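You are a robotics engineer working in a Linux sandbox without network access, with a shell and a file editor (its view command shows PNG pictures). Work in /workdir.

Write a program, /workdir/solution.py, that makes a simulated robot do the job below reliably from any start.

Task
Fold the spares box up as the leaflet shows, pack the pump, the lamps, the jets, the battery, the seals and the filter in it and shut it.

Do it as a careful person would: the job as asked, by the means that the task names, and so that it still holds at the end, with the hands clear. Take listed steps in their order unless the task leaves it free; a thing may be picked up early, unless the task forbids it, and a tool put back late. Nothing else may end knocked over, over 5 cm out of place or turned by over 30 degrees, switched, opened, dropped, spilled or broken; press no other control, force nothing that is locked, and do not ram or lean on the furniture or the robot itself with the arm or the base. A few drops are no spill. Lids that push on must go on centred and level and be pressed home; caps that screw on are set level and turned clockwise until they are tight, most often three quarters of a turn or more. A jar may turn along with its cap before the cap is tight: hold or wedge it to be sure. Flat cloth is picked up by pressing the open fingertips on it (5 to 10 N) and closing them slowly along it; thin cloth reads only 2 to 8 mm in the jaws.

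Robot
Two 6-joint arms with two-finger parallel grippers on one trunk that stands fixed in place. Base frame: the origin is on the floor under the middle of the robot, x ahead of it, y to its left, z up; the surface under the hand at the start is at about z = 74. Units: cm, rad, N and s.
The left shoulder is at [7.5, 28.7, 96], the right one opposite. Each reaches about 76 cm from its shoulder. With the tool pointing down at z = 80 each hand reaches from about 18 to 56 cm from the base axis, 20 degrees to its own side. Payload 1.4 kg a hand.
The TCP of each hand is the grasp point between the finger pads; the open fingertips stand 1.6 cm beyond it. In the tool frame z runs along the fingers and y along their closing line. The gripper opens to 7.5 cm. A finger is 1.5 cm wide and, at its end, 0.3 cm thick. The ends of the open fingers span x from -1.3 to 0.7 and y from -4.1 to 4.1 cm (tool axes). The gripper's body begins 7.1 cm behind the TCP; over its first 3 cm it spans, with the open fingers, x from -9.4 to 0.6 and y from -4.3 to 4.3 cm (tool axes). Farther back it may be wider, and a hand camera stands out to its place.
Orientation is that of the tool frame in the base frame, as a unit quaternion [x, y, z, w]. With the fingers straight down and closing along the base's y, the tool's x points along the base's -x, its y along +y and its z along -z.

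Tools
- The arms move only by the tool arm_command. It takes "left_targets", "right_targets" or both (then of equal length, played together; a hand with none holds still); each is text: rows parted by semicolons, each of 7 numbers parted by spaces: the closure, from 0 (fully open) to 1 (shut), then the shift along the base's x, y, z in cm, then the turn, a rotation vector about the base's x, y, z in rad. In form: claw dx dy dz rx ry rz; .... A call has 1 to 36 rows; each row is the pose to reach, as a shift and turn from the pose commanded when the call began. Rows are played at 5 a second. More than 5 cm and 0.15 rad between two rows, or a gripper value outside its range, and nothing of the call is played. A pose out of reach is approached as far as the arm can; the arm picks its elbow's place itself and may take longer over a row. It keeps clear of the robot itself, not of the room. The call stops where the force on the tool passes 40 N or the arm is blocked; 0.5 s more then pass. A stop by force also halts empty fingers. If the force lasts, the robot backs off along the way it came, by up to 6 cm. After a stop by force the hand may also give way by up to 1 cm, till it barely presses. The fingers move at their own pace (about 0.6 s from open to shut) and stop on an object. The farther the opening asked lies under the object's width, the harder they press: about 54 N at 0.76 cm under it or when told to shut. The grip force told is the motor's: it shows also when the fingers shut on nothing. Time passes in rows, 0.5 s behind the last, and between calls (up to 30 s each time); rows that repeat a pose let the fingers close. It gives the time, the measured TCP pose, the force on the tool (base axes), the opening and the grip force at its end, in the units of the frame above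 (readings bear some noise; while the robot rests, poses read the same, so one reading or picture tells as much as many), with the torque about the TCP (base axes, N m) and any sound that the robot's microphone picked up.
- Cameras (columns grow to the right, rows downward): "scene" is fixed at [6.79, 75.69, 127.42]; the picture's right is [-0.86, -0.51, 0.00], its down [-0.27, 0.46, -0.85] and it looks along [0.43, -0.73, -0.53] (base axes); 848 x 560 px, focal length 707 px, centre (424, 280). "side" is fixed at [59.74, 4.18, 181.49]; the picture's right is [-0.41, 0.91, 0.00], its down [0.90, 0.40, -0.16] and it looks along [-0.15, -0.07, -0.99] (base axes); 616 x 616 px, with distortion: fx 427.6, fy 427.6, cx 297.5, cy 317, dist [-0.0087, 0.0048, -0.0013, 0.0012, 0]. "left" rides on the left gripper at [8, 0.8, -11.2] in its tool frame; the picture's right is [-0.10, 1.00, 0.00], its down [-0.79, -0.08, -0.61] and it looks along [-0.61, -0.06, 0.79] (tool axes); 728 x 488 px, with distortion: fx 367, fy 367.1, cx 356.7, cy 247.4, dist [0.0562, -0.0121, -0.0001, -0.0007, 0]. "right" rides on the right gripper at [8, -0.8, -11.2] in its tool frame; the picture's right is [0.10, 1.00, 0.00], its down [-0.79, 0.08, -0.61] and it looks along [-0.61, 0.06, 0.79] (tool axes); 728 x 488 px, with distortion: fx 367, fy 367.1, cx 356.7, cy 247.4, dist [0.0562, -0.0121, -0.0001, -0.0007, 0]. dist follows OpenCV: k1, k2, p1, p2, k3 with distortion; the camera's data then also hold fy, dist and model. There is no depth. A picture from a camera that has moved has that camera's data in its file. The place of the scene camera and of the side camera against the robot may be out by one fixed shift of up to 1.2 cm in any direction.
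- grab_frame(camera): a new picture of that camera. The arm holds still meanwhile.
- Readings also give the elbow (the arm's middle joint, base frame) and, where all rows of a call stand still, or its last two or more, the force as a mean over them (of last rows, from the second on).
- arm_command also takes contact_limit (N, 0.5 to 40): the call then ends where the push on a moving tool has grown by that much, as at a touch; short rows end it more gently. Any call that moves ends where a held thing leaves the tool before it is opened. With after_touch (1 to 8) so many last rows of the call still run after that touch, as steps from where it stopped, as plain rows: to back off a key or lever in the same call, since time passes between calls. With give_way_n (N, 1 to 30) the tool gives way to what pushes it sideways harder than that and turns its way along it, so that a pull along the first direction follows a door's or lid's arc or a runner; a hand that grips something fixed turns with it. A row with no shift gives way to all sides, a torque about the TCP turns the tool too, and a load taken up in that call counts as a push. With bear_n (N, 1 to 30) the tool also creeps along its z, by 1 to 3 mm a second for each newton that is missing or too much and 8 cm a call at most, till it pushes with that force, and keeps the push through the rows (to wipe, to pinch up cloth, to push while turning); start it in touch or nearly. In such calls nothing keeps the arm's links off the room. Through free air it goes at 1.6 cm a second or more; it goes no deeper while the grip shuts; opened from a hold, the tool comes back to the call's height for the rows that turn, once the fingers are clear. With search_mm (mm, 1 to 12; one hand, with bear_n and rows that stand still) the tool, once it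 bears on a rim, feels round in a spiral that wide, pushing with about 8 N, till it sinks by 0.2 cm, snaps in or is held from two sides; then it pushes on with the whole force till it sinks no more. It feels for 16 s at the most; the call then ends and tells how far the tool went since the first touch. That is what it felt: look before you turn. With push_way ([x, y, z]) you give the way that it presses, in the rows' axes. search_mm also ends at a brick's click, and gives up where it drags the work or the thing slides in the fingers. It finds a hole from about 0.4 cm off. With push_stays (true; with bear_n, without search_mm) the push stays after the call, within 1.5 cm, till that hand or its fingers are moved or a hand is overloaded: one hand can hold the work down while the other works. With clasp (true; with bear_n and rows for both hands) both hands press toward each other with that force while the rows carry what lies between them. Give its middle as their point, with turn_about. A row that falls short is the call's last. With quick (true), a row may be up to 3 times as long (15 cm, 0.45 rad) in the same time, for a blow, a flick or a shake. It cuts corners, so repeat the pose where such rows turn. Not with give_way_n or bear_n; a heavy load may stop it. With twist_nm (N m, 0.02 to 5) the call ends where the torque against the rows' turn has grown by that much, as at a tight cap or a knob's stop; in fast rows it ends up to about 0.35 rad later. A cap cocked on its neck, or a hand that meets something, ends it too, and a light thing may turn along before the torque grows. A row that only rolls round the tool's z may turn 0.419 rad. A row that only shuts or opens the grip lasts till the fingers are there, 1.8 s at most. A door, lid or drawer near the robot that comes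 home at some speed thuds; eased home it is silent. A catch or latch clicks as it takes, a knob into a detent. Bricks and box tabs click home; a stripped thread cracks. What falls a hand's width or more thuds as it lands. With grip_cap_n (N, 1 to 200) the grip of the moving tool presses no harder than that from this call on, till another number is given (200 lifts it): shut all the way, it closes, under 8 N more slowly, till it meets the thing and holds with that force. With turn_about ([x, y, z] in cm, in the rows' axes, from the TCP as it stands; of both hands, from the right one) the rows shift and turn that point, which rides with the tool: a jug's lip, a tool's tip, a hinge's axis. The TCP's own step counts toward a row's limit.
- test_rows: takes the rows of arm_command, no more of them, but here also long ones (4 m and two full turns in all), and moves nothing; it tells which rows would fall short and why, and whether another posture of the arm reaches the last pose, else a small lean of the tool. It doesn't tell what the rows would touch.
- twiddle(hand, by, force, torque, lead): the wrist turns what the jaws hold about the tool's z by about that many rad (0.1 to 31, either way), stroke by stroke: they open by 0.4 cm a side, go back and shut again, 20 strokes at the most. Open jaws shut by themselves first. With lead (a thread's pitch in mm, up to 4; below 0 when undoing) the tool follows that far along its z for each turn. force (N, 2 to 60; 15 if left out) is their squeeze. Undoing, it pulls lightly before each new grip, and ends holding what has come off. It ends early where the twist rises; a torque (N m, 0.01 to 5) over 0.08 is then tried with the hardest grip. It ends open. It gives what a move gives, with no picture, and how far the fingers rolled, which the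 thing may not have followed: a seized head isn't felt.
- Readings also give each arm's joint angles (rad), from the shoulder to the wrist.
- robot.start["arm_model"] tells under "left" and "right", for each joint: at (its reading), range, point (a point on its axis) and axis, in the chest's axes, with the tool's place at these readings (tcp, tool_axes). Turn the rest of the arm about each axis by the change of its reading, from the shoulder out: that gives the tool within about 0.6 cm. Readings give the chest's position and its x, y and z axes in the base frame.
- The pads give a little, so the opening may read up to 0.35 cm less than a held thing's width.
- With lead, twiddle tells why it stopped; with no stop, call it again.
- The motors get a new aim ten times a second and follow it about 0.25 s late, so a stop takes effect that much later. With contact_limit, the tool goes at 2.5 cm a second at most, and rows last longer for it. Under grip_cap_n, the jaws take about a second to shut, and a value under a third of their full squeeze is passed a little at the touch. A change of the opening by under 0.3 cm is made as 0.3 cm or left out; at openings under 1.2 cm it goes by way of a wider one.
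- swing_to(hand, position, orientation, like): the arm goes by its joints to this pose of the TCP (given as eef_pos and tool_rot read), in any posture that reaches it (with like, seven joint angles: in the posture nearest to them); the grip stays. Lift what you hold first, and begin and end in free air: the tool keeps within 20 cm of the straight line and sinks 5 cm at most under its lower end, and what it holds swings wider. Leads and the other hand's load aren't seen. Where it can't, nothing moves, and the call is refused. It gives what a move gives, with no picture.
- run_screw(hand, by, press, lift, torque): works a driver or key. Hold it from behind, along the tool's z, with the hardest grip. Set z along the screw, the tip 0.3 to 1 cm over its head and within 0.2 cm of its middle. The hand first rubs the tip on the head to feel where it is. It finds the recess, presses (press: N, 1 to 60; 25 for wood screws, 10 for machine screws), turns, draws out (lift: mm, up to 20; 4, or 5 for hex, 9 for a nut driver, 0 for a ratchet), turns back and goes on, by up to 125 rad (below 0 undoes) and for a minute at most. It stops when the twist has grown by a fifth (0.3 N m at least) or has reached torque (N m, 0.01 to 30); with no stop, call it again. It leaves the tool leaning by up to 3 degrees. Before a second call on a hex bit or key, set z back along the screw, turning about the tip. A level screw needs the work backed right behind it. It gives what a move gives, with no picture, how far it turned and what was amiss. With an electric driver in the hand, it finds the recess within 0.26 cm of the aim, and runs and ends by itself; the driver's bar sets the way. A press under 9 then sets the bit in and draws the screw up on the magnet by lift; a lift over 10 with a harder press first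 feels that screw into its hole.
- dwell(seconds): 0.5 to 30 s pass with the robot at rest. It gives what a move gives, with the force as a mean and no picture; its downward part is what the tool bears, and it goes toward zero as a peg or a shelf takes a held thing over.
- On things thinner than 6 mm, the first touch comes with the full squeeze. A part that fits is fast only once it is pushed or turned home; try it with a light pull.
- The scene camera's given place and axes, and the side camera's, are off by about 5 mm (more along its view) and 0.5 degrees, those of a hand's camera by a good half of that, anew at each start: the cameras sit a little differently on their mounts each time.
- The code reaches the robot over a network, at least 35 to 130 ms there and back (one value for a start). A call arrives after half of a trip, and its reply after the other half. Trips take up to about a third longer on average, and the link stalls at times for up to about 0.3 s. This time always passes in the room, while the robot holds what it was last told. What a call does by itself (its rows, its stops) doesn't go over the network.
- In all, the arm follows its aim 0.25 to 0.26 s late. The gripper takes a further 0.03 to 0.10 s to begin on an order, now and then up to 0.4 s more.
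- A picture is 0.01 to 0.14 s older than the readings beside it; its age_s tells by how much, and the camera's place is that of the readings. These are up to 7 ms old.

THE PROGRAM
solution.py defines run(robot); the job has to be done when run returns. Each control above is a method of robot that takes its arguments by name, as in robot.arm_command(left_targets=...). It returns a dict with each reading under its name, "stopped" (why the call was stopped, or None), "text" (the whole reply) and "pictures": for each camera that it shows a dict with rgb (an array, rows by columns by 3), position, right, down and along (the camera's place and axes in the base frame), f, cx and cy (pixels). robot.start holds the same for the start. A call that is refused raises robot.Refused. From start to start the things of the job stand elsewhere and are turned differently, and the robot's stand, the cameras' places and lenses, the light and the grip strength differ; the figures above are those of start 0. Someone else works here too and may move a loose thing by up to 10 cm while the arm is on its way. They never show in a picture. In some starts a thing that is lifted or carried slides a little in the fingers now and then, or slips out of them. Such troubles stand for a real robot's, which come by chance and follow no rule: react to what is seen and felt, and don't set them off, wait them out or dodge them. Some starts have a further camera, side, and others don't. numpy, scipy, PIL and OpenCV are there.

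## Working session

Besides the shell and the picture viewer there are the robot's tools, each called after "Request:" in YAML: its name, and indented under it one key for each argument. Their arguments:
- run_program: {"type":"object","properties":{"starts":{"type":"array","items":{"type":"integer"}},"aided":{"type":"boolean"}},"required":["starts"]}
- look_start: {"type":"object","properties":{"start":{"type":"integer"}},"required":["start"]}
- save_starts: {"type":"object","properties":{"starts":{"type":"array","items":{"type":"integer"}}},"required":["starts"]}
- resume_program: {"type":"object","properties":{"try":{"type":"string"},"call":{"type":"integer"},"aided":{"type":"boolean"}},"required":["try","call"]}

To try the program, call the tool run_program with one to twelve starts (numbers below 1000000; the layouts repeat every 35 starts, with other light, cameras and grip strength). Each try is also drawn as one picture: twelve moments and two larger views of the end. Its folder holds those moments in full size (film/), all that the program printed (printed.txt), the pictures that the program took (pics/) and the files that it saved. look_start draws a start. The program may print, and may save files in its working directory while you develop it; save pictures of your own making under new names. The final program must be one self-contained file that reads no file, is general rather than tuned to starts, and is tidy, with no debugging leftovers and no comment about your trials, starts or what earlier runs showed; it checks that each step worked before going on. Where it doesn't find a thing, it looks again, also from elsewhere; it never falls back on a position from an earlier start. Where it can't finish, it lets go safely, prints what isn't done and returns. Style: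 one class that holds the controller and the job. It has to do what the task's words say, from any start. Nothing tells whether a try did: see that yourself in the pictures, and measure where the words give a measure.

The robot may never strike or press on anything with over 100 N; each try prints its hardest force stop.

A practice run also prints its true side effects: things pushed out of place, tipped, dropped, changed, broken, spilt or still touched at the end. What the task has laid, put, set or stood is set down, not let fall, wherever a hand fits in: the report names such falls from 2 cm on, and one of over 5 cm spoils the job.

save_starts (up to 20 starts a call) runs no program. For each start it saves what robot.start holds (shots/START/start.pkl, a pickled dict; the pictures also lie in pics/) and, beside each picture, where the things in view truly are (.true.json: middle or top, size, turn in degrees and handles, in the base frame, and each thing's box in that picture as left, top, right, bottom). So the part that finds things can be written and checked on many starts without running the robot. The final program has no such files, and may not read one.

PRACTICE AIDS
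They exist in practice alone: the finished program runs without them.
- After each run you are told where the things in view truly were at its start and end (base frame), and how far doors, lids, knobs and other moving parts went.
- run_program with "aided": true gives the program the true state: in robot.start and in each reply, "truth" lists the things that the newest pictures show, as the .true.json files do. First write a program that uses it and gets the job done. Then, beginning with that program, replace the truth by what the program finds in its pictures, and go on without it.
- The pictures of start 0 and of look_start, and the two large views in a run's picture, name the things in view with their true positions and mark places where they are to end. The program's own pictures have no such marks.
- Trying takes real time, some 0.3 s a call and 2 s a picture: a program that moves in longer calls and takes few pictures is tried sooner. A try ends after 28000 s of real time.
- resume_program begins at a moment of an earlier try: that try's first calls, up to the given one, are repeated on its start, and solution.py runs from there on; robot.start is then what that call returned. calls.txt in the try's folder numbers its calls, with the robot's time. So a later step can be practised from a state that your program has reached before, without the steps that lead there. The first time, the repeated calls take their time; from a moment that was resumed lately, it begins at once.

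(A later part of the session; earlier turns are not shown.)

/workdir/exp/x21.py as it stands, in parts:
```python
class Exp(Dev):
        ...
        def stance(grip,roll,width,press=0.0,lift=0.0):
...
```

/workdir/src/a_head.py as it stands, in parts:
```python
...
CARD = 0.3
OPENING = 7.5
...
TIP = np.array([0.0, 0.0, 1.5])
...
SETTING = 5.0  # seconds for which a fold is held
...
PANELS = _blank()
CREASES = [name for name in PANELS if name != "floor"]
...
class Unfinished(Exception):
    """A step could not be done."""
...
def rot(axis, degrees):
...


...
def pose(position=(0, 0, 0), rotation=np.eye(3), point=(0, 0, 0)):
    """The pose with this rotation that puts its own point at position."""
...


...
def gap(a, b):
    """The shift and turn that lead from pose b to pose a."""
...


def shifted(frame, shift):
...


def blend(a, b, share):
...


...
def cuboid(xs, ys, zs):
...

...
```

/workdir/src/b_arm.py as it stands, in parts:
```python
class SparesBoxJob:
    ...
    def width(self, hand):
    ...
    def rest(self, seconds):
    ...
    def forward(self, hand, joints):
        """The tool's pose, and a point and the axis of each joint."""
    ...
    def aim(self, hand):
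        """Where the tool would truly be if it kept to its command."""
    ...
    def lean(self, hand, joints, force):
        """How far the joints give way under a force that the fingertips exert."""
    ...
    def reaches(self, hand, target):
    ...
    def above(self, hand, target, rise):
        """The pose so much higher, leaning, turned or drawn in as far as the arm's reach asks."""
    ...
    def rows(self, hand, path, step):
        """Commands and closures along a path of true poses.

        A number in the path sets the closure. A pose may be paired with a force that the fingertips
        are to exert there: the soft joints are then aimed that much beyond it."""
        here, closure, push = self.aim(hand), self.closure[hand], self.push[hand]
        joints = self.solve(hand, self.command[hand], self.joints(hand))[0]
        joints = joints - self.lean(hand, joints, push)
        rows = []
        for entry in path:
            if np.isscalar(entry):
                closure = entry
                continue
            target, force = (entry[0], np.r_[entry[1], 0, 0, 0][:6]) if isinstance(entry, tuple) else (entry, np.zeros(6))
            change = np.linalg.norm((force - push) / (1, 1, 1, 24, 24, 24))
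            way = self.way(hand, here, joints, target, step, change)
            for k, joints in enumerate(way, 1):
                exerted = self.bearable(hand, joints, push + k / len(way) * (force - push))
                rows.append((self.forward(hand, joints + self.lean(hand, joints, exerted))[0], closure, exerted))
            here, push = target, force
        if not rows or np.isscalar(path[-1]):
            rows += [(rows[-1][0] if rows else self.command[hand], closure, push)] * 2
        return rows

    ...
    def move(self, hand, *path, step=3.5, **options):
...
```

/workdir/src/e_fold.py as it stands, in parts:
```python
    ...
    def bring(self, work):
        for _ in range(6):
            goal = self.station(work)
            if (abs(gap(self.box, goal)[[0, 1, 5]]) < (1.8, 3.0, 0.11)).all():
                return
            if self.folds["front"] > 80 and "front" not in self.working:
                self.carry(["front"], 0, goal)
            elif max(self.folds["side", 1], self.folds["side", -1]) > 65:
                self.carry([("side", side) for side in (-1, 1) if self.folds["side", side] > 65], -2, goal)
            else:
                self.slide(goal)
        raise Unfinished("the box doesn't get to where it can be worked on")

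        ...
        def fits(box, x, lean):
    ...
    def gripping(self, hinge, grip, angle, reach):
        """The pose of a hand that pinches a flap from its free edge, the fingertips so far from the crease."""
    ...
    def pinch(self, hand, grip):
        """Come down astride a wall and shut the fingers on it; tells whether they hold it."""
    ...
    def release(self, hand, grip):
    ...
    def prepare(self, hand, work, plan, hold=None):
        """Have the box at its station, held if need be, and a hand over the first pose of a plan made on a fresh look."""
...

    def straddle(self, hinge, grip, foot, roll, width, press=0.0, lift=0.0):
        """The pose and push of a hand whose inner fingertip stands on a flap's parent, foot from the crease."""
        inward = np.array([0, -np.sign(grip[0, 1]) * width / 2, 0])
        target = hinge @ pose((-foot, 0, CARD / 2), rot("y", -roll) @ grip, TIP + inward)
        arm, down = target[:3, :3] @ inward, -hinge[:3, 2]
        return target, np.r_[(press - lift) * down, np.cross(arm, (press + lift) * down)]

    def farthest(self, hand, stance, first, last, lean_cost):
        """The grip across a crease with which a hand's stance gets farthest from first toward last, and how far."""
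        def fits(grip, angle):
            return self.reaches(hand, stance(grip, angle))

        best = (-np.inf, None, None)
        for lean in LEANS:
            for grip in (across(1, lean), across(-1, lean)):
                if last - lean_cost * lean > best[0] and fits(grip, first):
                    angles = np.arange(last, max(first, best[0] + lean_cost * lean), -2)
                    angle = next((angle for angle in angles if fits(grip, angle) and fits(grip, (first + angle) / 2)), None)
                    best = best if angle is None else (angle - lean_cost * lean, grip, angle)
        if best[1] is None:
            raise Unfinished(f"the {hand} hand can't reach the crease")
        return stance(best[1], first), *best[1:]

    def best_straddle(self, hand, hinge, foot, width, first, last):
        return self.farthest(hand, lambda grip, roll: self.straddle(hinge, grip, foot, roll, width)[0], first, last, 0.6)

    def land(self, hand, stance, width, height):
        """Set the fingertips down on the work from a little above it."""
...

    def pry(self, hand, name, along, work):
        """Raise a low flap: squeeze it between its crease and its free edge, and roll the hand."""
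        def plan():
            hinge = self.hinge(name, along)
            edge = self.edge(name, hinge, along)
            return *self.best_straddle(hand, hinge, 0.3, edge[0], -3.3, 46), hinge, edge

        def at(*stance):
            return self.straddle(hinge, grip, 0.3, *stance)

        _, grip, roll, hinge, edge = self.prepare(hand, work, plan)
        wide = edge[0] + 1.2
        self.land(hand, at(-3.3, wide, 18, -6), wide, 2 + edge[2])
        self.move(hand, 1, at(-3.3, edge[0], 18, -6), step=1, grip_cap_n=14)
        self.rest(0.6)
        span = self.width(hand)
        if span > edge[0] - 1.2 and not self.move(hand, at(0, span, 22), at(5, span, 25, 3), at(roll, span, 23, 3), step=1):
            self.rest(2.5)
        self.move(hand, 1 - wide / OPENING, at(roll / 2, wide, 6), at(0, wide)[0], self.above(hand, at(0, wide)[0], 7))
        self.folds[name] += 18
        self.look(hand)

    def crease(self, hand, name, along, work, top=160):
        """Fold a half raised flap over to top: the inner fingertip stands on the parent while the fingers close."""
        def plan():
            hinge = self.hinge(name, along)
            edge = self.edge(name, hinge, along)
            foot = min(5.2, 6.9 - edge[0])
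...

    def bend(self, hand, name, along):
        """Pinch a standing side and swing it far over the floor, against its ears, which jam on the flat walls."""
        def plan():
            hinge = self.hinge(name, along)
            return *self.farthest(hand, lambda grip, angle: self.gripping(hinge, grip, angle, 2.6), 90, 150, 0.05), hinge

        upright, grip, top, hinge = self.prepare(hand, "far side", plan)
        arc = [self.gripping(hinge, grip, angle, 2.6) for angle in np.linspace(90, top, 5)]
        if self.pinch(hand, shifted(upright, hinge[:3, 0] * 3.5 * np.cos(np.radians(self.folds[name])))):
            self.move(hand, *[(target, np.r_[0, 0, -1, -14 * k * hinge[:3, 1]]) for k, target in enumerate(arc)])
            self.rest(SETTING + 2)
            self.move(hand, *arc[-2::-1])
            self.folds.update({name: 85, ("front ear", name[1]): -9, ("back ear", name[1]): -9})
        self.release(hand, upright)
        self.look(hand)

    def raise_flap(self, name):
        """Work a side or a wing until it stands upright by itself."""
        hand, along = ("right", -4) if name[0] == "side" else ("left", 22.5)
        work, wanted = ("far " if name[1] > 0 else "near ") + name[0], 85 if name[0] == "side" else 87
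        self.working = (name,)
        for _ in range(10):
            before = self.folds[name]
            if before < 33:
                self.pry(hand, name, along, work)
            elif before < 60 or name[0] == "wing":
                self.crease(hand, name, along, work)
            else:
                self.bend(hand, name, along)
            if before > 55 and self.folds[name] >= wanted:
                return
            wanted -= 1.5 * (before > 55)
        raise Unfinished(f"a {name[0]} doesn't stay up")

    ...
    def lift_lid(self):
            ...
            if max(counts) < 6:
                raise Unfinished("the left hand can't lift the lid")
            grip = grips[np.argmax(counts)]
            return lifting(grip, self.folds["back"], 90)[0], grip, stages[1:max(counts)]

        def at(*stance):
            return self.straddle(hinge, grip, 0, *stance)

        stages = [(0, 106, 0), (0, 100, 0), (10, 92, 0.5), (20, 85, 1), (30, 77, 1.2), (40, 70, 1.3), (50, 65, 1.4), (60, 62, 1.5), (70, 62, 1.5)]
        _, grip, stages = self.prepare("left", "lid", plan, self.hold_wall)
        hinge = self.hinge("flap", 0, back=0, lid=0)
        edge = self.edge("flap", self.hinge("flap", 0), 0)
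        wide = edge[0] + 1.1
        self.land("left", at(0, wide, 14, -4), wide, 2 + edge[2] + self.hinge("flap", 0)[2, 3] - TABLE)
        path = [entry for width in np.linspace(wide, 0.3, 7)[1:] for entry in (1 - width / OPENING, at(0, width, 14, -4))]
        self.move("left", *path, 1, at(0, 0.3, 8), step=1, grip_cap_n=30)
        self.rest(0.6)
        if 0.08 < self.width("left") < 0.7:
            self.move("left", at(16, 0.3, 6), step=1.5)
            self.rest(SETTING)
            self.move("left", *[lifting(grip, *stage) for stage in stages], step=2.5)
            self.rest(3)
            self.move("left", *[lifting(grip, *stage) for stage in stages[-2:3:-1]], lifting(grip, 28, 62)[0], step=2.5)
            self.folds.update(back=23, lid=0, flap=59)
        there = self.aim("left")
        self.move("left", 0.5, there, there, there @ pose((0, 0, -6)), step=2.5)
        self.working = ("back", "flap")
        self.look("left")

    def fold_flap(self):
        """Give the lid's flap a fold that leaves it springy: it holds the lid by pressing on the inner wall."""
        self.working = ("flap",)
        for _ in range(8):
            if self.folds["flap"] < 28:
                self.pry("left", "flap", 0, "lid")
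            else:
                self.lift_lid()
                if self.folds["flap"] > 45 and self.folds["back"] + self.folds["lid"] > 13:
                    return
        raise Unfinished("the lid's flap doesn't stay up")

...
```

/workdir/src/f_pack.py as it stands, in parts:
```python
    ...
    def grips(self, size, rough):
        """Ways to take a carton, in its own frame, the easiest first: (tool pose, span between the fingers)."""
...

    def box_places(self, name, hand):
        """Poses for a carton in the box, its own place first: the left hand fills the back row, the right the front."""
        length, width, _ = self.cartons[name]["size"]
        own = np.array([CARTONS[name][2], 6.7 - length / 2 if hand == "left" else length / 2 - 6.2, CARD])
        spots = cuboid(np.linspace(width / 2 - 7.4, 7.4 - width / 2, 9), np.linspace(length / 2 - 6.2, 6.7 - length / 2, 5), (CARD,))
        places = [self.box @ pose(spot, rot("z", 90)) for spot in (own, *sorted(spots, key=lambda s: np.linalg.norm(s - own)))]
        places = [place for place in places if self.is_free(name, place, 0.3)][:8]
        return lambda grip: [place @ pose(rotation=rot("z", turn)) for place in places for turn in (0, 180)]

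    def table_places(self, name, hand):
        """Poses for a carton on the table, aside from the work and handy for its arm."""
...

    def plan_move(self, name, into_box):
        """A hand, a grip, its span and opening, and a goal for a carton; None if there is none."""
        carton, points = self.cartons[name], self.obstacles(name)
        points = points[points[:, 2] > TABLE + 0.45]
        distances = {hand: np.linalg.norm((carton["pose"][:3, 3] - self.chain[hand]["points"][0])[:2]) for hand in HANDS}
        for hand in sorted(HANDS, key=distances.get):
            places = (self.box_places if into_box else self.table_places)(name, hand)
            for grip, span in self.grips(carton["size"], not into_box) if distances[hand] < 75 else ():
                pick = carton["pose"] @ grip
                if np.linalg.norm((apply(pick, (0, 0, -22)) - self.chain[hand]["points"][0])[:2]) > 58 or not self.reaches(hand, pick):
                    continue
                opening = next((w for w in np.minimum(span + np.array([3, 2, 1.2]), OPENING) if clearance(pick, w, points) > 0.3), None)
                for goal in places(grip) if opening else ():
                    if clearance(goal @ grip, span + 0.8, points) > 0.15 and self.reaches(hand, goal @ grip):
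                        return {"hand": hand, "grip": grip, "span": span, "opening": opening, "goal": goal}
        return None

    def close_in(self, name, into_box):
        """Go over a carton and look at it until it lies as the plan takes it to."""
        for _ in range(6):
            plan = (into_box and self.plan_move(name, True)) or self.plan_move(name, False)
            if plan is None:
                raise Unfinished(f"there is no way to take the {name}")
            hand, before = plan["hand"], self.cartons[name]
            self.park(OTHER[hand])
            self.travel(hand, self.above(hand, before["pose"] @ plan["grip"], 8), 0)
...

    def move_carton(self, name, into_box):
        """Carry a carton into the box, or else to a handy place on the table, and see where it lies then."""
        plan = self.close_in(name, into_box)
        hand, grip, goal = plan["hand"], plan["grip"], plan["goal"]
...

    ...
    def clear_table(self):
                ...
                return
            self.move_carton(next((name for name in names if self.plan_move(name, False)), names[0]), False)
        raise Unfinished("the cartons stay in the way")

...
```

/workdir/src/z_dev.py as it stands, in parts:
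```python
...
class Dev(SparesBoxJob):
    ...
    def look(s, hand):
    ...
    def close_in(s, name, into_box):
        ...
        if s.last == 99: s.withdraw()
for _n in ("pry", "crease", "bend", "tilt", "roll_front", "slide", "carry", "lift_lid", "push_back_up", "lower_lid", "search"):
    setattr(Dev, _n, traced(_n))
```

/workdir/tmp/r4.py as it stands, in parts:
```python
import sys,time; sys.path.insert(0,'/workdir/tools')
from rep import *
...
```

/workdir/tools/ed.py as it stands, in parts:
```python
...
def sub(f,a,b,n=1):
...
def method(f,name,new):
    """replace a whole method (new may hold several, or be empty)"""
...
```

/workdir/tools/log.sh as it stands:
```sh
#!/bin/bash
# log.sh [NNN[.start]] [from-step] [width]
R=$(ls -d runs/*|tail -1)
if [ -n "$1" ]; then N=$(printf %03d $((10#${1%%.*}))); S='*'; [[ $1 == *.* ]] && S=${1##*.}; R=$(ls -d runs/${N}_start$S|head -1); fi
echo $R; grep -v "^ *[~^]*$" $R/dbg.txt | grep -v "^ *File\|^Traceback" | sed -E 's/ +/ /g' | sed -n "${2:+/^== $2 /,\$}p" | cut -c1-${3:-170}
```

```bash
cd /workdir; python3 - <<'E'
import sys; sys.path.insert(0,'/workdir/tools')
from ed import *
sub(E,'''                if last - lean_cost * lean > best[0] and fits(grip, first):''','''                if last - lean_cost * lean > best[0] and fits(grip, first) and fits(grip, first, 3):''')
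sub(E,'''        def fits(grip, angle):
            return self.reaches(hand, stance(grip, angle))''','''        def fits(grip, angle, rise=0):
            return self.reaches(hand, shifted(stance(grip, angle), (0, 0, rise)))''')
sub(B,'''                rows.append((self.forward(hand, joints + self.lean(hand, joints, exerted))[0], closure, exerted))
''','''                last, command = command, self.forward(hand, joints + self.lean(hand, joints, exerted))[0]
                count = 1 + int((np.linalg.norm(gap(command, last).reshape(2, 3), axis=1) / (4.9, 0.148)).max())
                rows += [(blend(last, command, part / count), closure, exerted) for part in range(1, count + 1)]
''')
sub(B,'''        rows = []
        for entry in path:''','''        rows, command = [], self.command[hand]
        for entry in path:''')
sub(B,'rows += [(rows[-1][0] if rows else self.command[hand], closure, push)] * 2','rows += [(command, closure, push)] * 2')
E
tools/log.sh 94.0 9 135 | sed '/^== 11/q' | grep -v "look r" | sed -E 's/ sh [^ ]+ dr [^ ]+//; s/ B[+-]=[-0-9()]+//g; s/the commanded.*//'; tools/log.sh 94.12 9 150 | sed -E 's/ dr [^ ]+//; s/ B[+-]=[-0-9()]+//g; s/the commanded.*//' | head -64
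```

```text
runs/094_start0
== 9 the right wing call 325 t 548
 325 t=548 pry left W+ far wing
 327 look l (38.9,0.7,-5) err -0.2,-0.0,0.7 W+=2(1) 
 339 look l (38.9,0.7,-5) err -0.2,-0.0,0.7 W+=1(0) 
 341 t=575 pry left W+ far wing
 351 look l (38.9,0.7,-5) err -0.2,0.0,0.7 W+=17(16) 
 353 t=596 pry left W+ far wing
 363 look l (38.8,0.7,-5) err -0.3,0.0,0.9 W+=37(36) 
 365 t=616 crease left W+ far wing
 ! stopped 369 crease<raise_flap<exp stopped in row 19 (left hand): the arm was blocked (hand on something outside); 
 371 look l (37.6,0.6,-2) err -0.2,-0.0,0.3 W+=62(63) 
 373 t=635 crease left W+ far wing
 ! stopped 376 crease<raise_flap<exp stopped in row 19 (left hand): the arm was blocked (hand on something outside); 
 378 look l (36.8,0.5,3) err -0.2,0.1,0.6 W+=71(72) 
 380 t=652 crease left W+ far wing
 380 t=652 carry
 392 look l (38.6,0.1,-4) err -0.2,0.0,1.1 W+=72(72) 
 ! stopped 399 crease<raise_flap<exp stopped in row 19 (left hand): the arm was blocked (hand on something outside); 
 401 look l (38.1,0.3,-1) err -0.2,0.1,0.4 W+=78(78) 
 403 t=693 crease left W+ far wing
 ! stopped 407 crease<raise_flap<exp stopped in row 19 (left hand): the arm was blocked (hand on something outside); 
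 409 look l (37.5,0.3,2) err -0.3,0.1,1.1 W+=81(81) 
 411 t=712 crease left W+ far wing
 411 t=712 carry
 423 look l (38.8,0.3,-3) err -0.2,0.1,0.6 W+=81(81) 
 431 look l (38.8,0.3,-3) err -0.2,0.1,0.6 W+=89(90) 
== 10 the left wing call 433 t 751
 433 t=751 pry left W- near wing
 434 look l (38.7,0.2,-4) err -0.3,-0.0,0.3 W-=1(0) 
 445 look l (38.7,0.2,-4) err -0.3,-0.0,0.3 W-=10(10) 
 447 t=778 pry left W- near wing
 455 look l (38.7,0.1,-4) err -0.3,-0.1,0.2 W-=31(30) 
 457 t=797 pry left W- near wing
 464 look l (38.7,0.2,-4) err -0.3,-0.0,0.3 W-=32(31) 
 466 t=810 pry left W- near wing
 473 look l (38.6,0.2,-4) err -0.4,-0.0,0.3 W-=33(31) 
 475 t=822 pry left W- near wing
 483 look l (38.6,0.2,-4) err -0.3,0.1,0.3 W-=34(32) 
 485 t=835 crease left W- near wing
 ! stopped 491 crease<raise_flap<exp stopped in row 19 (left hand): the force on the tool passed its limit at 40 N (the readings are fr
 493 look l (39.9,-0.1,-5) err -0.3,0.1,0.5 W-=61(61) 
 495 t=855 crease left W- near wing
 501 look l (39.9,-0.3,-5) err -0.2,-0.1,0.2 W-=86(86) 
 503 t=874 crease left W- near wing
 510 look l (39.9,-0.3,-5) err -0.2,-0.2,0.2 W-=93(92) 
== 11 the lid's flap call 512 t 894
runs/094_start12
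== 9 the right wing call 321 t 551
 321 t=551 pry left W- near wing
 323 look l (39.1,0.8,-6) sh 0.94/295 err 0.5,-0.4,0.3 W-=1(1) 
 ! stopped 330 land<pry<raise_flap stopped in row 4 (right hand): the force on the tool passed its limit at 40 N (the readings are from after the
 335 look l (39.1,0.8,-6) sh 0.91/283 err 0.5,-0.4,-0.6 W-=23(23) 
 337 t=578 pry left W- near wing
 ! stopped 339 land<pry<raise_flap stopped in row 6 (right hand): the force on the tool passed its limit at 40 N (the readings are from after the
 344 look l (39.0,0.8,-5) sh 0.91/286 err 0.4,-0.4,-0.2 W-=42(40) 
 346 t=595 crease left W- near wing
 352 look l (39.0,0.7,-5) sh 0.90/243 err 0.4,-0.5,0.0 W-=87(86) 
 354 t=614 crease left W- near wing
 359 look l (39.0,0.8,-5) sh 0.83/218 err 0.4,-0.4,0.1 W-=105(93) 
== 10 the left wing call 361 t 631
 361 t=631 pry left W+ far wing
 362 look l (39.0,0.7,-5) sh 0.96/273 err 0.4,-0.5,-0.2 W+=1(1) W-=98(93) 
 374 look l (38.9,0.7,-5) sh 0.99/239 err 0.3,-0.6,-0.3 W+=5(7) W-=98(93) 
 376 t=658 pry left W+ far wing
 383 look l (39.0,0.7,-5) sh 0.98/238 err 0.4,-0.6,-0.1 W+=28(30) W-=98(93) 
 385 t=674 pry left W+ far wing
 392 look l (39.0,0.7,-5) sh 0.99/241 err 0.4,-0.6,-0.2 W+=29(30) W-=98(93) 
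 394 t=687 pry left W+ far wing
 401 look l (39.0,0.8,-5) sh 0.95/241 err 0.4,-0.5,-0.1 W+=70(70) W-=98(93) 
 403 t=704 crease left W+ far wing
 ! stopped 409 crease<raise_flap<exp stopped in row 19 (right hand): the arm was blocked (hand on something outside); 
 411 look l (38.6,1.2,-2) sh 0.95/314 err 0.6,-0.2,-0.5 W+=78(78) 
 413 t=725 crease left W+ far wing
 ! stopped 419 crease<raise_flap<exp stopped in row 19 (right hand): the arm was blocked (hand on something outside); 
 421 look l (38.1,1.2,2) sh 0.94/315 err 0.7,-0.2,-0.4 W+=81(82) 
 423 t=746 crease left W+ far wing
 423 t=746 carry
 425 look r (38.1,1.4,1) sh 0.91/270 err 0.7,0.0,-0.6 top=90(86) W+=83 
 431 look r (38.5,0.2,-4) sh 0.97/218 err 0.4,-0.4,-0.1 top=90(85) W+=81 
 435 look l (38.5,0.1,-4) sh 0.94/249 err 0.4,-0.5,-0.0 W+=80(82) 
 ! stopped 441 crease<raise_flap<exp stopped in row 19 (right hand): the arm was blocked (hand on something outside); 
 443 look l (38.2,0.4,-2) sh 0.93/310 err 0.6,-0.2,-0.5 W+=84(84) 
== 11 the lid's flap call 445 t 785
 445 t=785 pry left flap lid
 446 look l (38.2,0.5,-1) sh 0.93/323 err 0.6,-0.1,-0.5 top=90(85) flap=0(0) 
 456 look l (38.2,0.6,-1) sh 0.92/315 err 0.6,-0.1,-0.4 top=90(85) flap=23(23) 
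 458 t=808 pry left flap lid
 465 look l (38.3,0.7,-1) sh 0.92/315 err 0.7,-0.1,-0.4 top=90(85) flap=41(40) 
 467 t=825 lift_lid
 469 look r (38.3,0.7,-2) sh 0.89/298 err 0.7,-0.1,-0.6 top=90(85) flap=44 
 476 look l (38.3,0.5,-2) sh 0.94/248 err 0.7,-0.3,-0.6 top=90(86) flap=40(40) 
 488 look l (38.4,-0.1,-1) sh 0.73/224 err 0.7,-0.4,-0.1 back=25 lid=5 flap=42(59) 
 490 t=865 lift_lid
 497 look l (38.2,-0.6,-1) sh 0.91/246 err 0.6,-0.3,-0.3 back=-1 lid=19(18) flap=87(87) 
== 12 the back wall call 499 t 880
 499 t=880 push_back_up
 500 look l (38.3,-0.4,-1) sh 0.73/295 err 0.7,-0.1,-0.2 back=-0 lid=14 flap=86(62) 
 510 look r (38.2,-7.9,-0) sh 0.79/275 err 0.6,-0.2,0.6 back=5 lid=17 
 512 t=907 push_back_up
 512 t=907 carry
 513 look r (38.2,-7.9,-1) sh 0.90/257 err 0.6,-0.2,0.4 back=15 lid=4 
 520 look r (39.4,-0.3,-5) sh 0.96/221 err 0.5,-0.3,-0.2 top=90(86) back=5 lid=20 
 523 look r (39.4,-0.4,-5) sh 0.92/233 err 0.5,-0.4,-0.1 top=90(86) back=6 lid=18 
 530 look l (39.3,-0.3,-5) sh 0.68/241 err 0.4,-0.3,-0.3 top=90(86) back=3 lid=21 flap=69(61) 
 540 look r (39.3,-0.5,-5) sh 0.91/291 err 0.4,-0.5,-0.5 back=-0 lid=50 
 542 t=954 push_back_up
 543 look r (39.4,-0.4,-5) sh 0.94/274 err 0.5,-0.4,-0.4 back=-1 lid=51 
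 549 look l (39.3,-0.5,-6) sh 0.87/260 err 0.4,-0.5,-0.7 back=1 lid=48 
 559 look r (39.1,4.0,-2) sh 0.92/326 err 0.6,-0.3,0.4 back=-0 lid=-0 
 s.exp()
```

```bash
cd /workdir; python3 - <<'E'
import sys; sys.path.insert(0,'/workdir/tools')
from ed import *
method(E,'crease','')
method(E,'best_straddle','')
method(E,'straddle','''
    def straddle(self, hinge, grip, roll, width, press=0.0, lift=0.0):
        """The pose and push of a hand whose inner fingertip stands on a flap's parent, right by the crease."""
        inward = np.array([0, -np.sign(grip[0, 1]) * width / 2, 0])
        target = hinge @ pose((-0.3, 0, CARD / 2), rot("y", -roll) @ grip, TIP + inward)
        arm, down = target[:3, :3] @ inward, -hinge[:3, 2]
        return target, np.r_[(press - lift) * down, np.cross(arm, (press + lift) * down)]
''')
method(E,'pry','''
    def pry(self, hand, name, along, work):
        """Raise a low flap: squeeze it between its crease and its free edge, and roll the hand."""
        def plan():
            hinge = self.hinge(name, along)
            edge = self.edge(name, hinge, along)
            return *self.farthest(hand, lambda grip, roll: self.straddle(hinge, grip, roll, edge[0])[0], -3.3, 46, 0.6), hinge, edge

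        _, grip, roll, hinge, edge = self.prepare(hand, work, plan)
        at, wide = partial(self.straddle, hinge, grip), edge[0] + 1.2
        self.land(hand, at(-3.3, wide, 18, -6), wide, 2 + edge[2])
        self.move(hand, 1, at(-3.3, edge[0], 18, -6), step=1, grip_cap_n=14 if self.folds[name] < 25 else 30)
        self.rest(0.6)
        span = self.width(hand)
        path = [at(0, span, 22), at(5, span, 25, 3), at(roll, span, 23, 3)]
        if span < edge[0] - 1.2:
            # The squeeze has folded the flap up between the fingers, or they have slipped off it.
            self.move(hand, at(0, 0.3, 12), step=1, grip_cap_n=30)
            self.rest(0.6)
            span, roll = self.width(hand), min(roll, 16 if name == "flap" else 34)
            path = [at(roll, span, 8)]
        if span > 0.08 and not self.move(hand, *path, step=1):
            self.rest(2.5)
        self.move(hand, 1 - wide / OPENING, at(roll / 2, wide, 6), at(0, wide)[0], self.above(hand, at(0, wide)[0], 7))
        self.folds[name] += 18
        self.look(hand)
''')
method(E,'bend','''
    def bend(self, hand, name, along):
        """Pinch a standing side or wing and swing it far over, so that it springs back upright."""
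        def plan():
            hinge = self.hinge(name, along)
            return *self.farthest(hand, lambda grip, angle: self.gripping(hinge, grip, angle, reach), 90, last, 0.05), hinge

        # A side meets more resistance than a wing: its ears jam on the flat walls.
        reach, last, torque = (2.6, 150, 14) if name[0] == "side" else (2.2, 154, 4)
        upright, grip, top, hinge = self.prepare(hand, "far " + name[0], plan)
        arc = [self.gripping(hinge, grip, angle, reach) for angle in np.linspace(90, top, 5)]
        if self.pinch(hand, shifted(upright, hinge[:3, 0] * (reach + 0.9) * np.cos(np.radians(self.folds[name])))):
            self.move(hand, *[(target, np.r_[0, 0, -1, -torque * k * hinge[:3, 1]]) for k, target in enumerate(arc)])
            self.rest(SETTING + 2)
            self.move(hand, *arc[-2::-1])
            self.folds[name] = 86
            self.folds.update({ear: -9 for ear in CREASES if PANELS[ear][0] == name})
        self.release(hand, upright)
        self.look(hand)
''')
method(E,'raise_flap','''
    def raise_flap(self, name):
        """Work a side or a wing until it stands upright by itself."""
        hand, along = ("right", -4) if name[0] == "side" else ("left", 22.5)
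        work, wanted = ("far " if name[1] > 0 else "near ") + name[0], 85 if name[0] == "side" else 87
        self.working = (name,)
        for _ in range(12):
            if self.folds[name] < 52:
                self.pry(hand, name, along, work)
                continue
            self.bend(hand, name, along)
            if self.folds[name] >= wanted:
                return
            wanted -= 1.5
        raise Unfinished(f"a {name[0]} doesn't stay up")
''')
sub(E,'''        def at(*stance):
            return self.straddle(hinge, grip, 0, *stance)

        stages = [(0, 106''','''        stages = [(0, 106''')
sub(E,'''        hinge = self.hinge("flap", 0, back=0, lid=0)
        edge = self.edge("flap", self.hinge("flap", 0), 0)
''','''        at = partial(self.straddle, self.hinge("flap", 0, back=0, lid=0) @ pose((0.3, 0, 0)), grip)
        edge = self.edge("flap", self.hinge("flap", 0), 0)
''')
sub(E,'''            self.folds.update(back=23, lid=0, flap=59)
        there = self.aim("left")
        self.move("left", 0.5, there, there, there @ pose((0, 0, -6)), step=2.5)
        self.working = ("back", "flap")
        self.look("left")
''','''            self.folds.update(back=23, lid=0, flap=59)
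            self.working = ("back",)
        there = self.aim("left")
        self.move("left", 0.5, there, there, there @ pose((0, 0, -6)), step=2.5)
        self.look("left")
''')
sub(E,'''        self.working = ("flap",)
        for _ in range(8):
''','''        for _ in range(8):
            self.working = ("flap",)
''')
sub(E,'''                if self.folds["flap"] > 45 and self.folds["back"] + self.folds["lid"] > 13:''','''                if "back" in self.working and self.folds["back"] + self.folds["lid"] > 13:''')
sub(Z,'("pry", "crease", "bend"','("pry", "bend"')
# packing
sub(F,'def box_places(self, name, hand):','def box_places(self, leeway, name, hand):')
sub(F,'''        places = [self.box @ pose(spot, rot("z", 90)) for spot in (own, *sorted(spots, key=lambda s: np.linalg.norm(s - own)))]
''','''        spots = sorted([own, *spots, *(own + cuboid((-0.5, 0, 0.5), (-0.5, 0.5), (0,)))], key=lambda spot: np.linalg.norm(spot - own))
        places = [self.box @ pose(spot, rot("z", 90)) for spot in spots if np.linalg.norm(spot - own) < leeway]
''')
sub(F,'''    def plan_move(self, name, into_box):
        """A hand, a grip, its span and opening, and a goal for a carton; None if there is none."""''','''    def plan_move(self, name, leeway=None):
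        """A hand, a grip and a goal for a carton, or None: on the table, or within leeway of its own place in the box."""''')
sub(F,'places = (self.box_places if into_box else self.table_places)(name, hand)','places = self.box_places(leeway, name, hand) if leeway else self.table_places(name, hand)')
sub(F,'self.grips(carton["size"], not into_box)','self.grips(carton["size"], not leeway)')
sub(F,'def close_in(self, name, into_box):','def close_in(self, name, leeway):')
sub(F,'plan = (into_box and self.plan_move(name, True)) or self.plan_move(name, False)','plan = (leeway and self.plan_move(name, leeway)) or self.plan_move(name)')
sub(F,'def move_carton(self, name, into_box):','def move_carton(self, name, leeway=None):')
sub(F,'self.close_in(name, into_box)','self.close_in(name, leeway)')
sub(F,'self.plan_move(name, False)), names[0]), False)','self.plan_move(name)), names[0]))')
sub(F,'''        for _ in range(6):
            self.move_carton(name, True)''','''        for leeway in (1.3, 1.3, 3, 20, 20, 20):
            self.move_carton(name, leeway)''')
E
python3 tools/build.py - 94.12:9 'verbose=("land",)'
```

```text
resume runs/094_start12 call 321
2031 lines
```

Request:
resume_program:
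  try: "runs/094_start12"
  call: 321
  aided: true

```text
start 12: the program ran to its end; ended at 1367 s after 504 calls; force stops 5, the hardest at 40 N; side effects: spares box flap is still touched; picture: runs/095_start12/film.png
truly, at the start (base frame, cm): spares box middle [49.8, 11.0, 74.1], turned 146.0 degrees; pump middle [32.4, 30.5, 75.0], turned -161.0 degrees; spares box inside top [49.7, 10.8, 74.3], turned 146.0 degrees; lamps middle [43.4, 38.9, 74.8], turned 114.0 degrees; jets middle [58.9, 39.9, 74.9], turned -109.0 degrees; battery middle [30.3, -27.4, 75.0], turned 12.0 degrees; seals middle [52.4, -27.1, 74.8], turned -141.0 degrees; filter middle [68.6, -27.0, 75.0], turned -96.0 degrees; spares box lid middle [37.9, -6.5, 74.1], turned to 0.0 degrees (shut 90.0, open 0.0); spares box lid flap middle [32.4, -14.7, 74.1], turned to 0.0 degrees (shut 90.0, open 0.0); spares box right lid wing middle [28.0, -0.2, 74.1], turned to 0.0 degrees (shut 90.0, open 0.0); spares box back wall middle [43.7, 2.0, 74.1], turned to -0.0 degrees (shut 90.0, open 0.0); spares box right side middle [39.2, 18.1, 74.1], turned to 0.0 degrees (shut 90.0, open 0.0); spares box left lid wing middle [47.5, -13.4, 74.1], turned to 0.0 degrees (shut 90.0, open 0.0); spares box right back ear middle [33.1, 9.2, 74.1], turned to 0.0 degrees (shut 90.0, open 0.0); spares box right front ear middle [45.2, 27.0, 74.1], turned to -0.0 degrees (shut 90.0, open 0.0)
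truly, at the end (base frame, cm): spares box middle [38.0, 8.4, 74.1], turned -172.0 degrees; pump middle [31.6, 11.5, 75.3], turned 98.0 degrees; spares box inside top [38.0, 8.3, 74.3], turned -172.0 degrees; lamps middle [37.6, 11.6, 75.1], turned 100.0 degrees; jets middle [43.1, 13.2, 75.2], turned -82.0 degrees; battery middle [33.1, 4.0, 75.3], turned 100.0 degrees; seals middle [39.2, 3.0, 75.1], turned -85.0 degrees; filter middle [45.1, 4.8, 75.3], turned -84.0 degrees; spares box lid flap middle [39.6, -2.2, 95.3], turned to 58.6 degrees (shut 90.0, open 0.0); spares box lid middle [39.7, -3.1, 86.4], turned to 23.6 degrees (shut 90.0, open 0.0); spares box right lid wing middle [29.3, -2.7, 86.9], turned to 74.5 degrees (shut 90.0, open 0.0); spares box left lid wing middle [49.0, 0.3, 86.9], turned to 89.1 degrees (shut 90.0, open 0.0); spares box back wall middle [39.4, -0.9, 76.5], turned to 60.0 degrees (shut 90.0, open 0.0); spares box right back ear middle [32.0, -0.4, 76.9], turned to 88.9 degrees (shut 90.0, open 0.0); spares box left back ear middle [46.3, 1.8, 76.8], turned to 90.9 degrees (shut 90.0, open 0.0); spares box wall top middle [36.9, 16.2, 79.5], turned to 85.4 degrees (shut 90.0, open 0.0)
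truly, parts that move: spares box lid turns from 90 (shut) to 0 (open) degrees: 0 at the start, -0.8 to 40.2 on the way, 23.6 at the end; spares box lid flap turns from 90 (shut) to 0 (open) degrees: 0 at the start, -0.1 to 102.5 on the way, 58.6 at the end; spares box right lid wing turns from 90 (shut) to 0 (open) degrees: 0 at the start, 0 to 134.2 on the way, 74.5 at the end; spares box back wall turns from 90 (shut) to 0 (open) degrees: -0 at the start, -2.4 to 90.8 on the way, 60 at the end; spares box right side turns from 90 (shut) to 0 (open) degrees: 0 at the start, 0 to 144.6 on the way, 88.9 at the end; spares box left lid wing turns from 90 (shut) to 0 (open) degrees: 0 at the start, 0 to 149.8 on the way, 89.1 at the end; spares box right back ear turns from 90 (shut) to 0 (open) degrees: 0 at the start, -19.2 to 152.2 on the way, 88.9 at the end; spares box right front ear turns from 90 (shut) to 0 (open) degrees: -0 at the start, -19 to 152.6 on the way, 89.6 at the end
~~~^^
  File "solution.py", line 1651, in shut_lid
    raise Unfinished("the lid doesn't stay shut")
<run_path>.Unfinished: the lid doesn't stay shut
```

```bash
cd /workdir; cat > tools/brief.sh <<'E'
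#!/bin/bash
# brief.sh RUN FROM TO : shorter log
tools/log.sh "$1" $2 200 | sed "/^== $3 /q" | sed -E 's/ dr [^ ]+//; s/ (B[+-]|top|inner)=[-0-9()]+//g; s/;? the commanded.*//; s/\(the readings.*//; s/ \| .*//; s/ t=[0-9]+//' | cut -c1-${4:-130}
E
chmod +x tools/brief.sh; python3 tools/sum.py; tools/brief.sh "" 9 13
```

```text
# 095_start12 | 9@321: p p [STOP] p b b b b b b | 10@422: p p p b b | 11@474: p p L | 12@520: U | 13@533: pu s? | 14@552: la | 15@567: je | 16@584: ba | 17@602: se | 18@619: fi | 19@636: s? s? | 20@649: D U [STOP] D U cy [STOP] D U cy [STOP] D U cy [STOP] 
   <run_path>.Unfinished: the lid doesn't stay shut
runs/095_start12
== 9 the right wing call 321 t 0
 321 pry left W- near wing
 323 look l (39.1,0.7,-6) sh 0.94/293 err 0.5,-0.4,0.3 W-=1(1) 
 330 land:1298 l -12.5,22.3,0.2 lag -1.0,0.6,-0.2 F 3,-0,26 w 5.58
 335 look l (39.1,0.7,-6) sh 0.92/284 err 0.5,-0.5,-0.6 W-=23(24) 
 337 pry left W- near wing
 ! stopped 339 land<pry<raise_flap stopped in row 5 (right hand): the force on the tool passed its limit at 40 N 
 340 land:1298 l -12.2,22.4,0.3 lag 0.0,0.0,0.0 F 0,0,1 w 5.34
 345 look l (39.0,0.9,-5) sh 0.91/290 err 0.5,-0.4,0.1 W-=42(40) 
 347 pry left W- near wing
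 350 land:1298 l -11.9,22.5,0.3 lag -1.0,0.4,-0.3 F -0,-0,27 w 4.42
 357 look l (39.5,0.8,-4) sh 0.88/272 err 0.4,-0.5,0.1 W-=66(66) 
 359 bend left W-
 365 look l (39.8,1.1,-3) sh 0.90/273 err 0.5,-0.2,-0.3 W-=78(78) 
 367 bend left W-
 373 look l (39.7,1.4,-3) sh 0.91/284 err 0.6,0.0,0.3 W-=78(78) 
 375 bend left W-
 376 look l (39.7,1.3,-3) sh 0.95/272 err 0.6,-0.1,0.2 W-=78(78) 
 384 look l (39.9,1.3,-3) sh 0.94/267 err 0.6,-0.2,0.4 W-=79(79) 
 386 bend left W-
 387 look l (39.9,1.4,-3) sh 0.91/273 err 0.6,-0.1,0.4 W-=79(79) 
 390 look l (40.0,1.4,-3) sh 0.94/267 err 0.7,-0.1,0.4 W-=79(79) 
 398 look l (40.1,1.4,-2) sh 0.93/276 err 0.6,-0.1,-0.4 W-=79(79) 
 400 bend left W-
 401 look l (40.1,1.3,-2) sh 0.94/267 err 0.6,-0.2,-0.4 W-=79(79) 
 404 look l (40.1,1.4,-2) sh 0.92/274 err 0.6,-0.1,-0.3 W-=79(79) 
 412 look l (39.9,1.4,-2) sh 0.95/269 err 0.6,-0.2,-0.4 W-=79(80) 
 414 bend left W-
 420 look l (39.6,1.4,-2) sh 0.94/268 err 0.6,-0.1,0.5 W-=80(80) 
== 10 the left wing call 422 t 766
 422 pry left W+ far wing
 423 look l (39.6,1.3,-2) sh 0.97/265 err 0.6,-0.2,0.5 W+=1(1) 
 428 land:1298 l 12.5,22.9,-0.0 lag -1.3,-0.3,-0.2 F -3,0,24 w 5.63
 433 look l (39.6,1.2,-3) sh 0.99/267 err 0.6,-0.4,0.4 W+=22(23) 
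 435 pry left W+ far wing
 438 land:1298 l 12.2,22.7,-0.1 lag -1.2,-0.1,-0.1 F -3,-0,25 w 5.29
 443 look l (39.6,1.3,-2) sh 0.97/271 err 0.6,-0.3,-0.4 W+=42(41) 
 445 pry left W+ far wing
 449 land:1298 l 11.6,22.8,-0.0 lag -1.2,-0.2,-0.2 F -1,1,24 w 4.44
 456 look l (39.7,1.3,-2) sh 0.97/269 err 0.6,-0.3,-0.3 W+=66(67) 
 458 bend left W+
 464 look l (39.9,1.4,-2) sh 0.96/260 err 0.6,-0.2,0.6 lid=4(-0) W+=86(89) 
 466 bend left W+
 472 look l (40.1,1.3,-2) sh 0.94/269 err 0.7,-0.2,-0.1 lid=4(-0) W+=88(89) 
== 11 the lid's flap call 474 t 862
 474 pry left flap lid
 475 look l (40.0,1.4,-2) sh 0.92/284 err 0.6,-0.1,-0.1 flap=1(1) 
 480 land:1298 l 0.0,31.4,-0.0 lag -0.2,-0.1,0.1 F -1,-1,24 w 5.68
 485 look l (40.1,1.4,-2) sh 0.93/286 err 0.7,-0.1,-0.1 flap=23(23) 
 487 pry left flap lid
 490 land:1298 l 0.1,31.4,-0.1 lag -0.3,-0.3,0.2 F -0,-1,25 w 5.34
 495 look l (40.0,1.4,-2) sh 0.93/289 err 0.6,-0.2,-0.2 flap=41(40) 
 497 lift_lid
 499 look r (40.1,1.5,-2) sh 0.88/267 err 0.7,-0.1,-0.1 flap=44 
 505 look l (40.1,1.4,-2) sh 0.92/218 err 0.7,-0.2,-0.3 flap=40(40) 
 510 land:1298 l -0.1,31.1,0.4 lag -0.6,-0.2,-0.3 F 1,1,16 w 4.51
 518 look l (40.1,1.4,-2) sh 0.94/272 err 0.6,-0.2,-0.1 back=22 lid=1(-0) 
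== 12 the back wall call 520 t 941
 520 push_back_up
 521 look l (40.1,1.3,-2) sh 0.81/323 err 0.6,-0.3,-0.1 back=22 lid=2 
 531 look r (40.0,1.3,-2) sh 0.91/313 err 0.5,-0.3,0.1 back=37 lid=5 
== 13 packing the pump call 533 t 967
```

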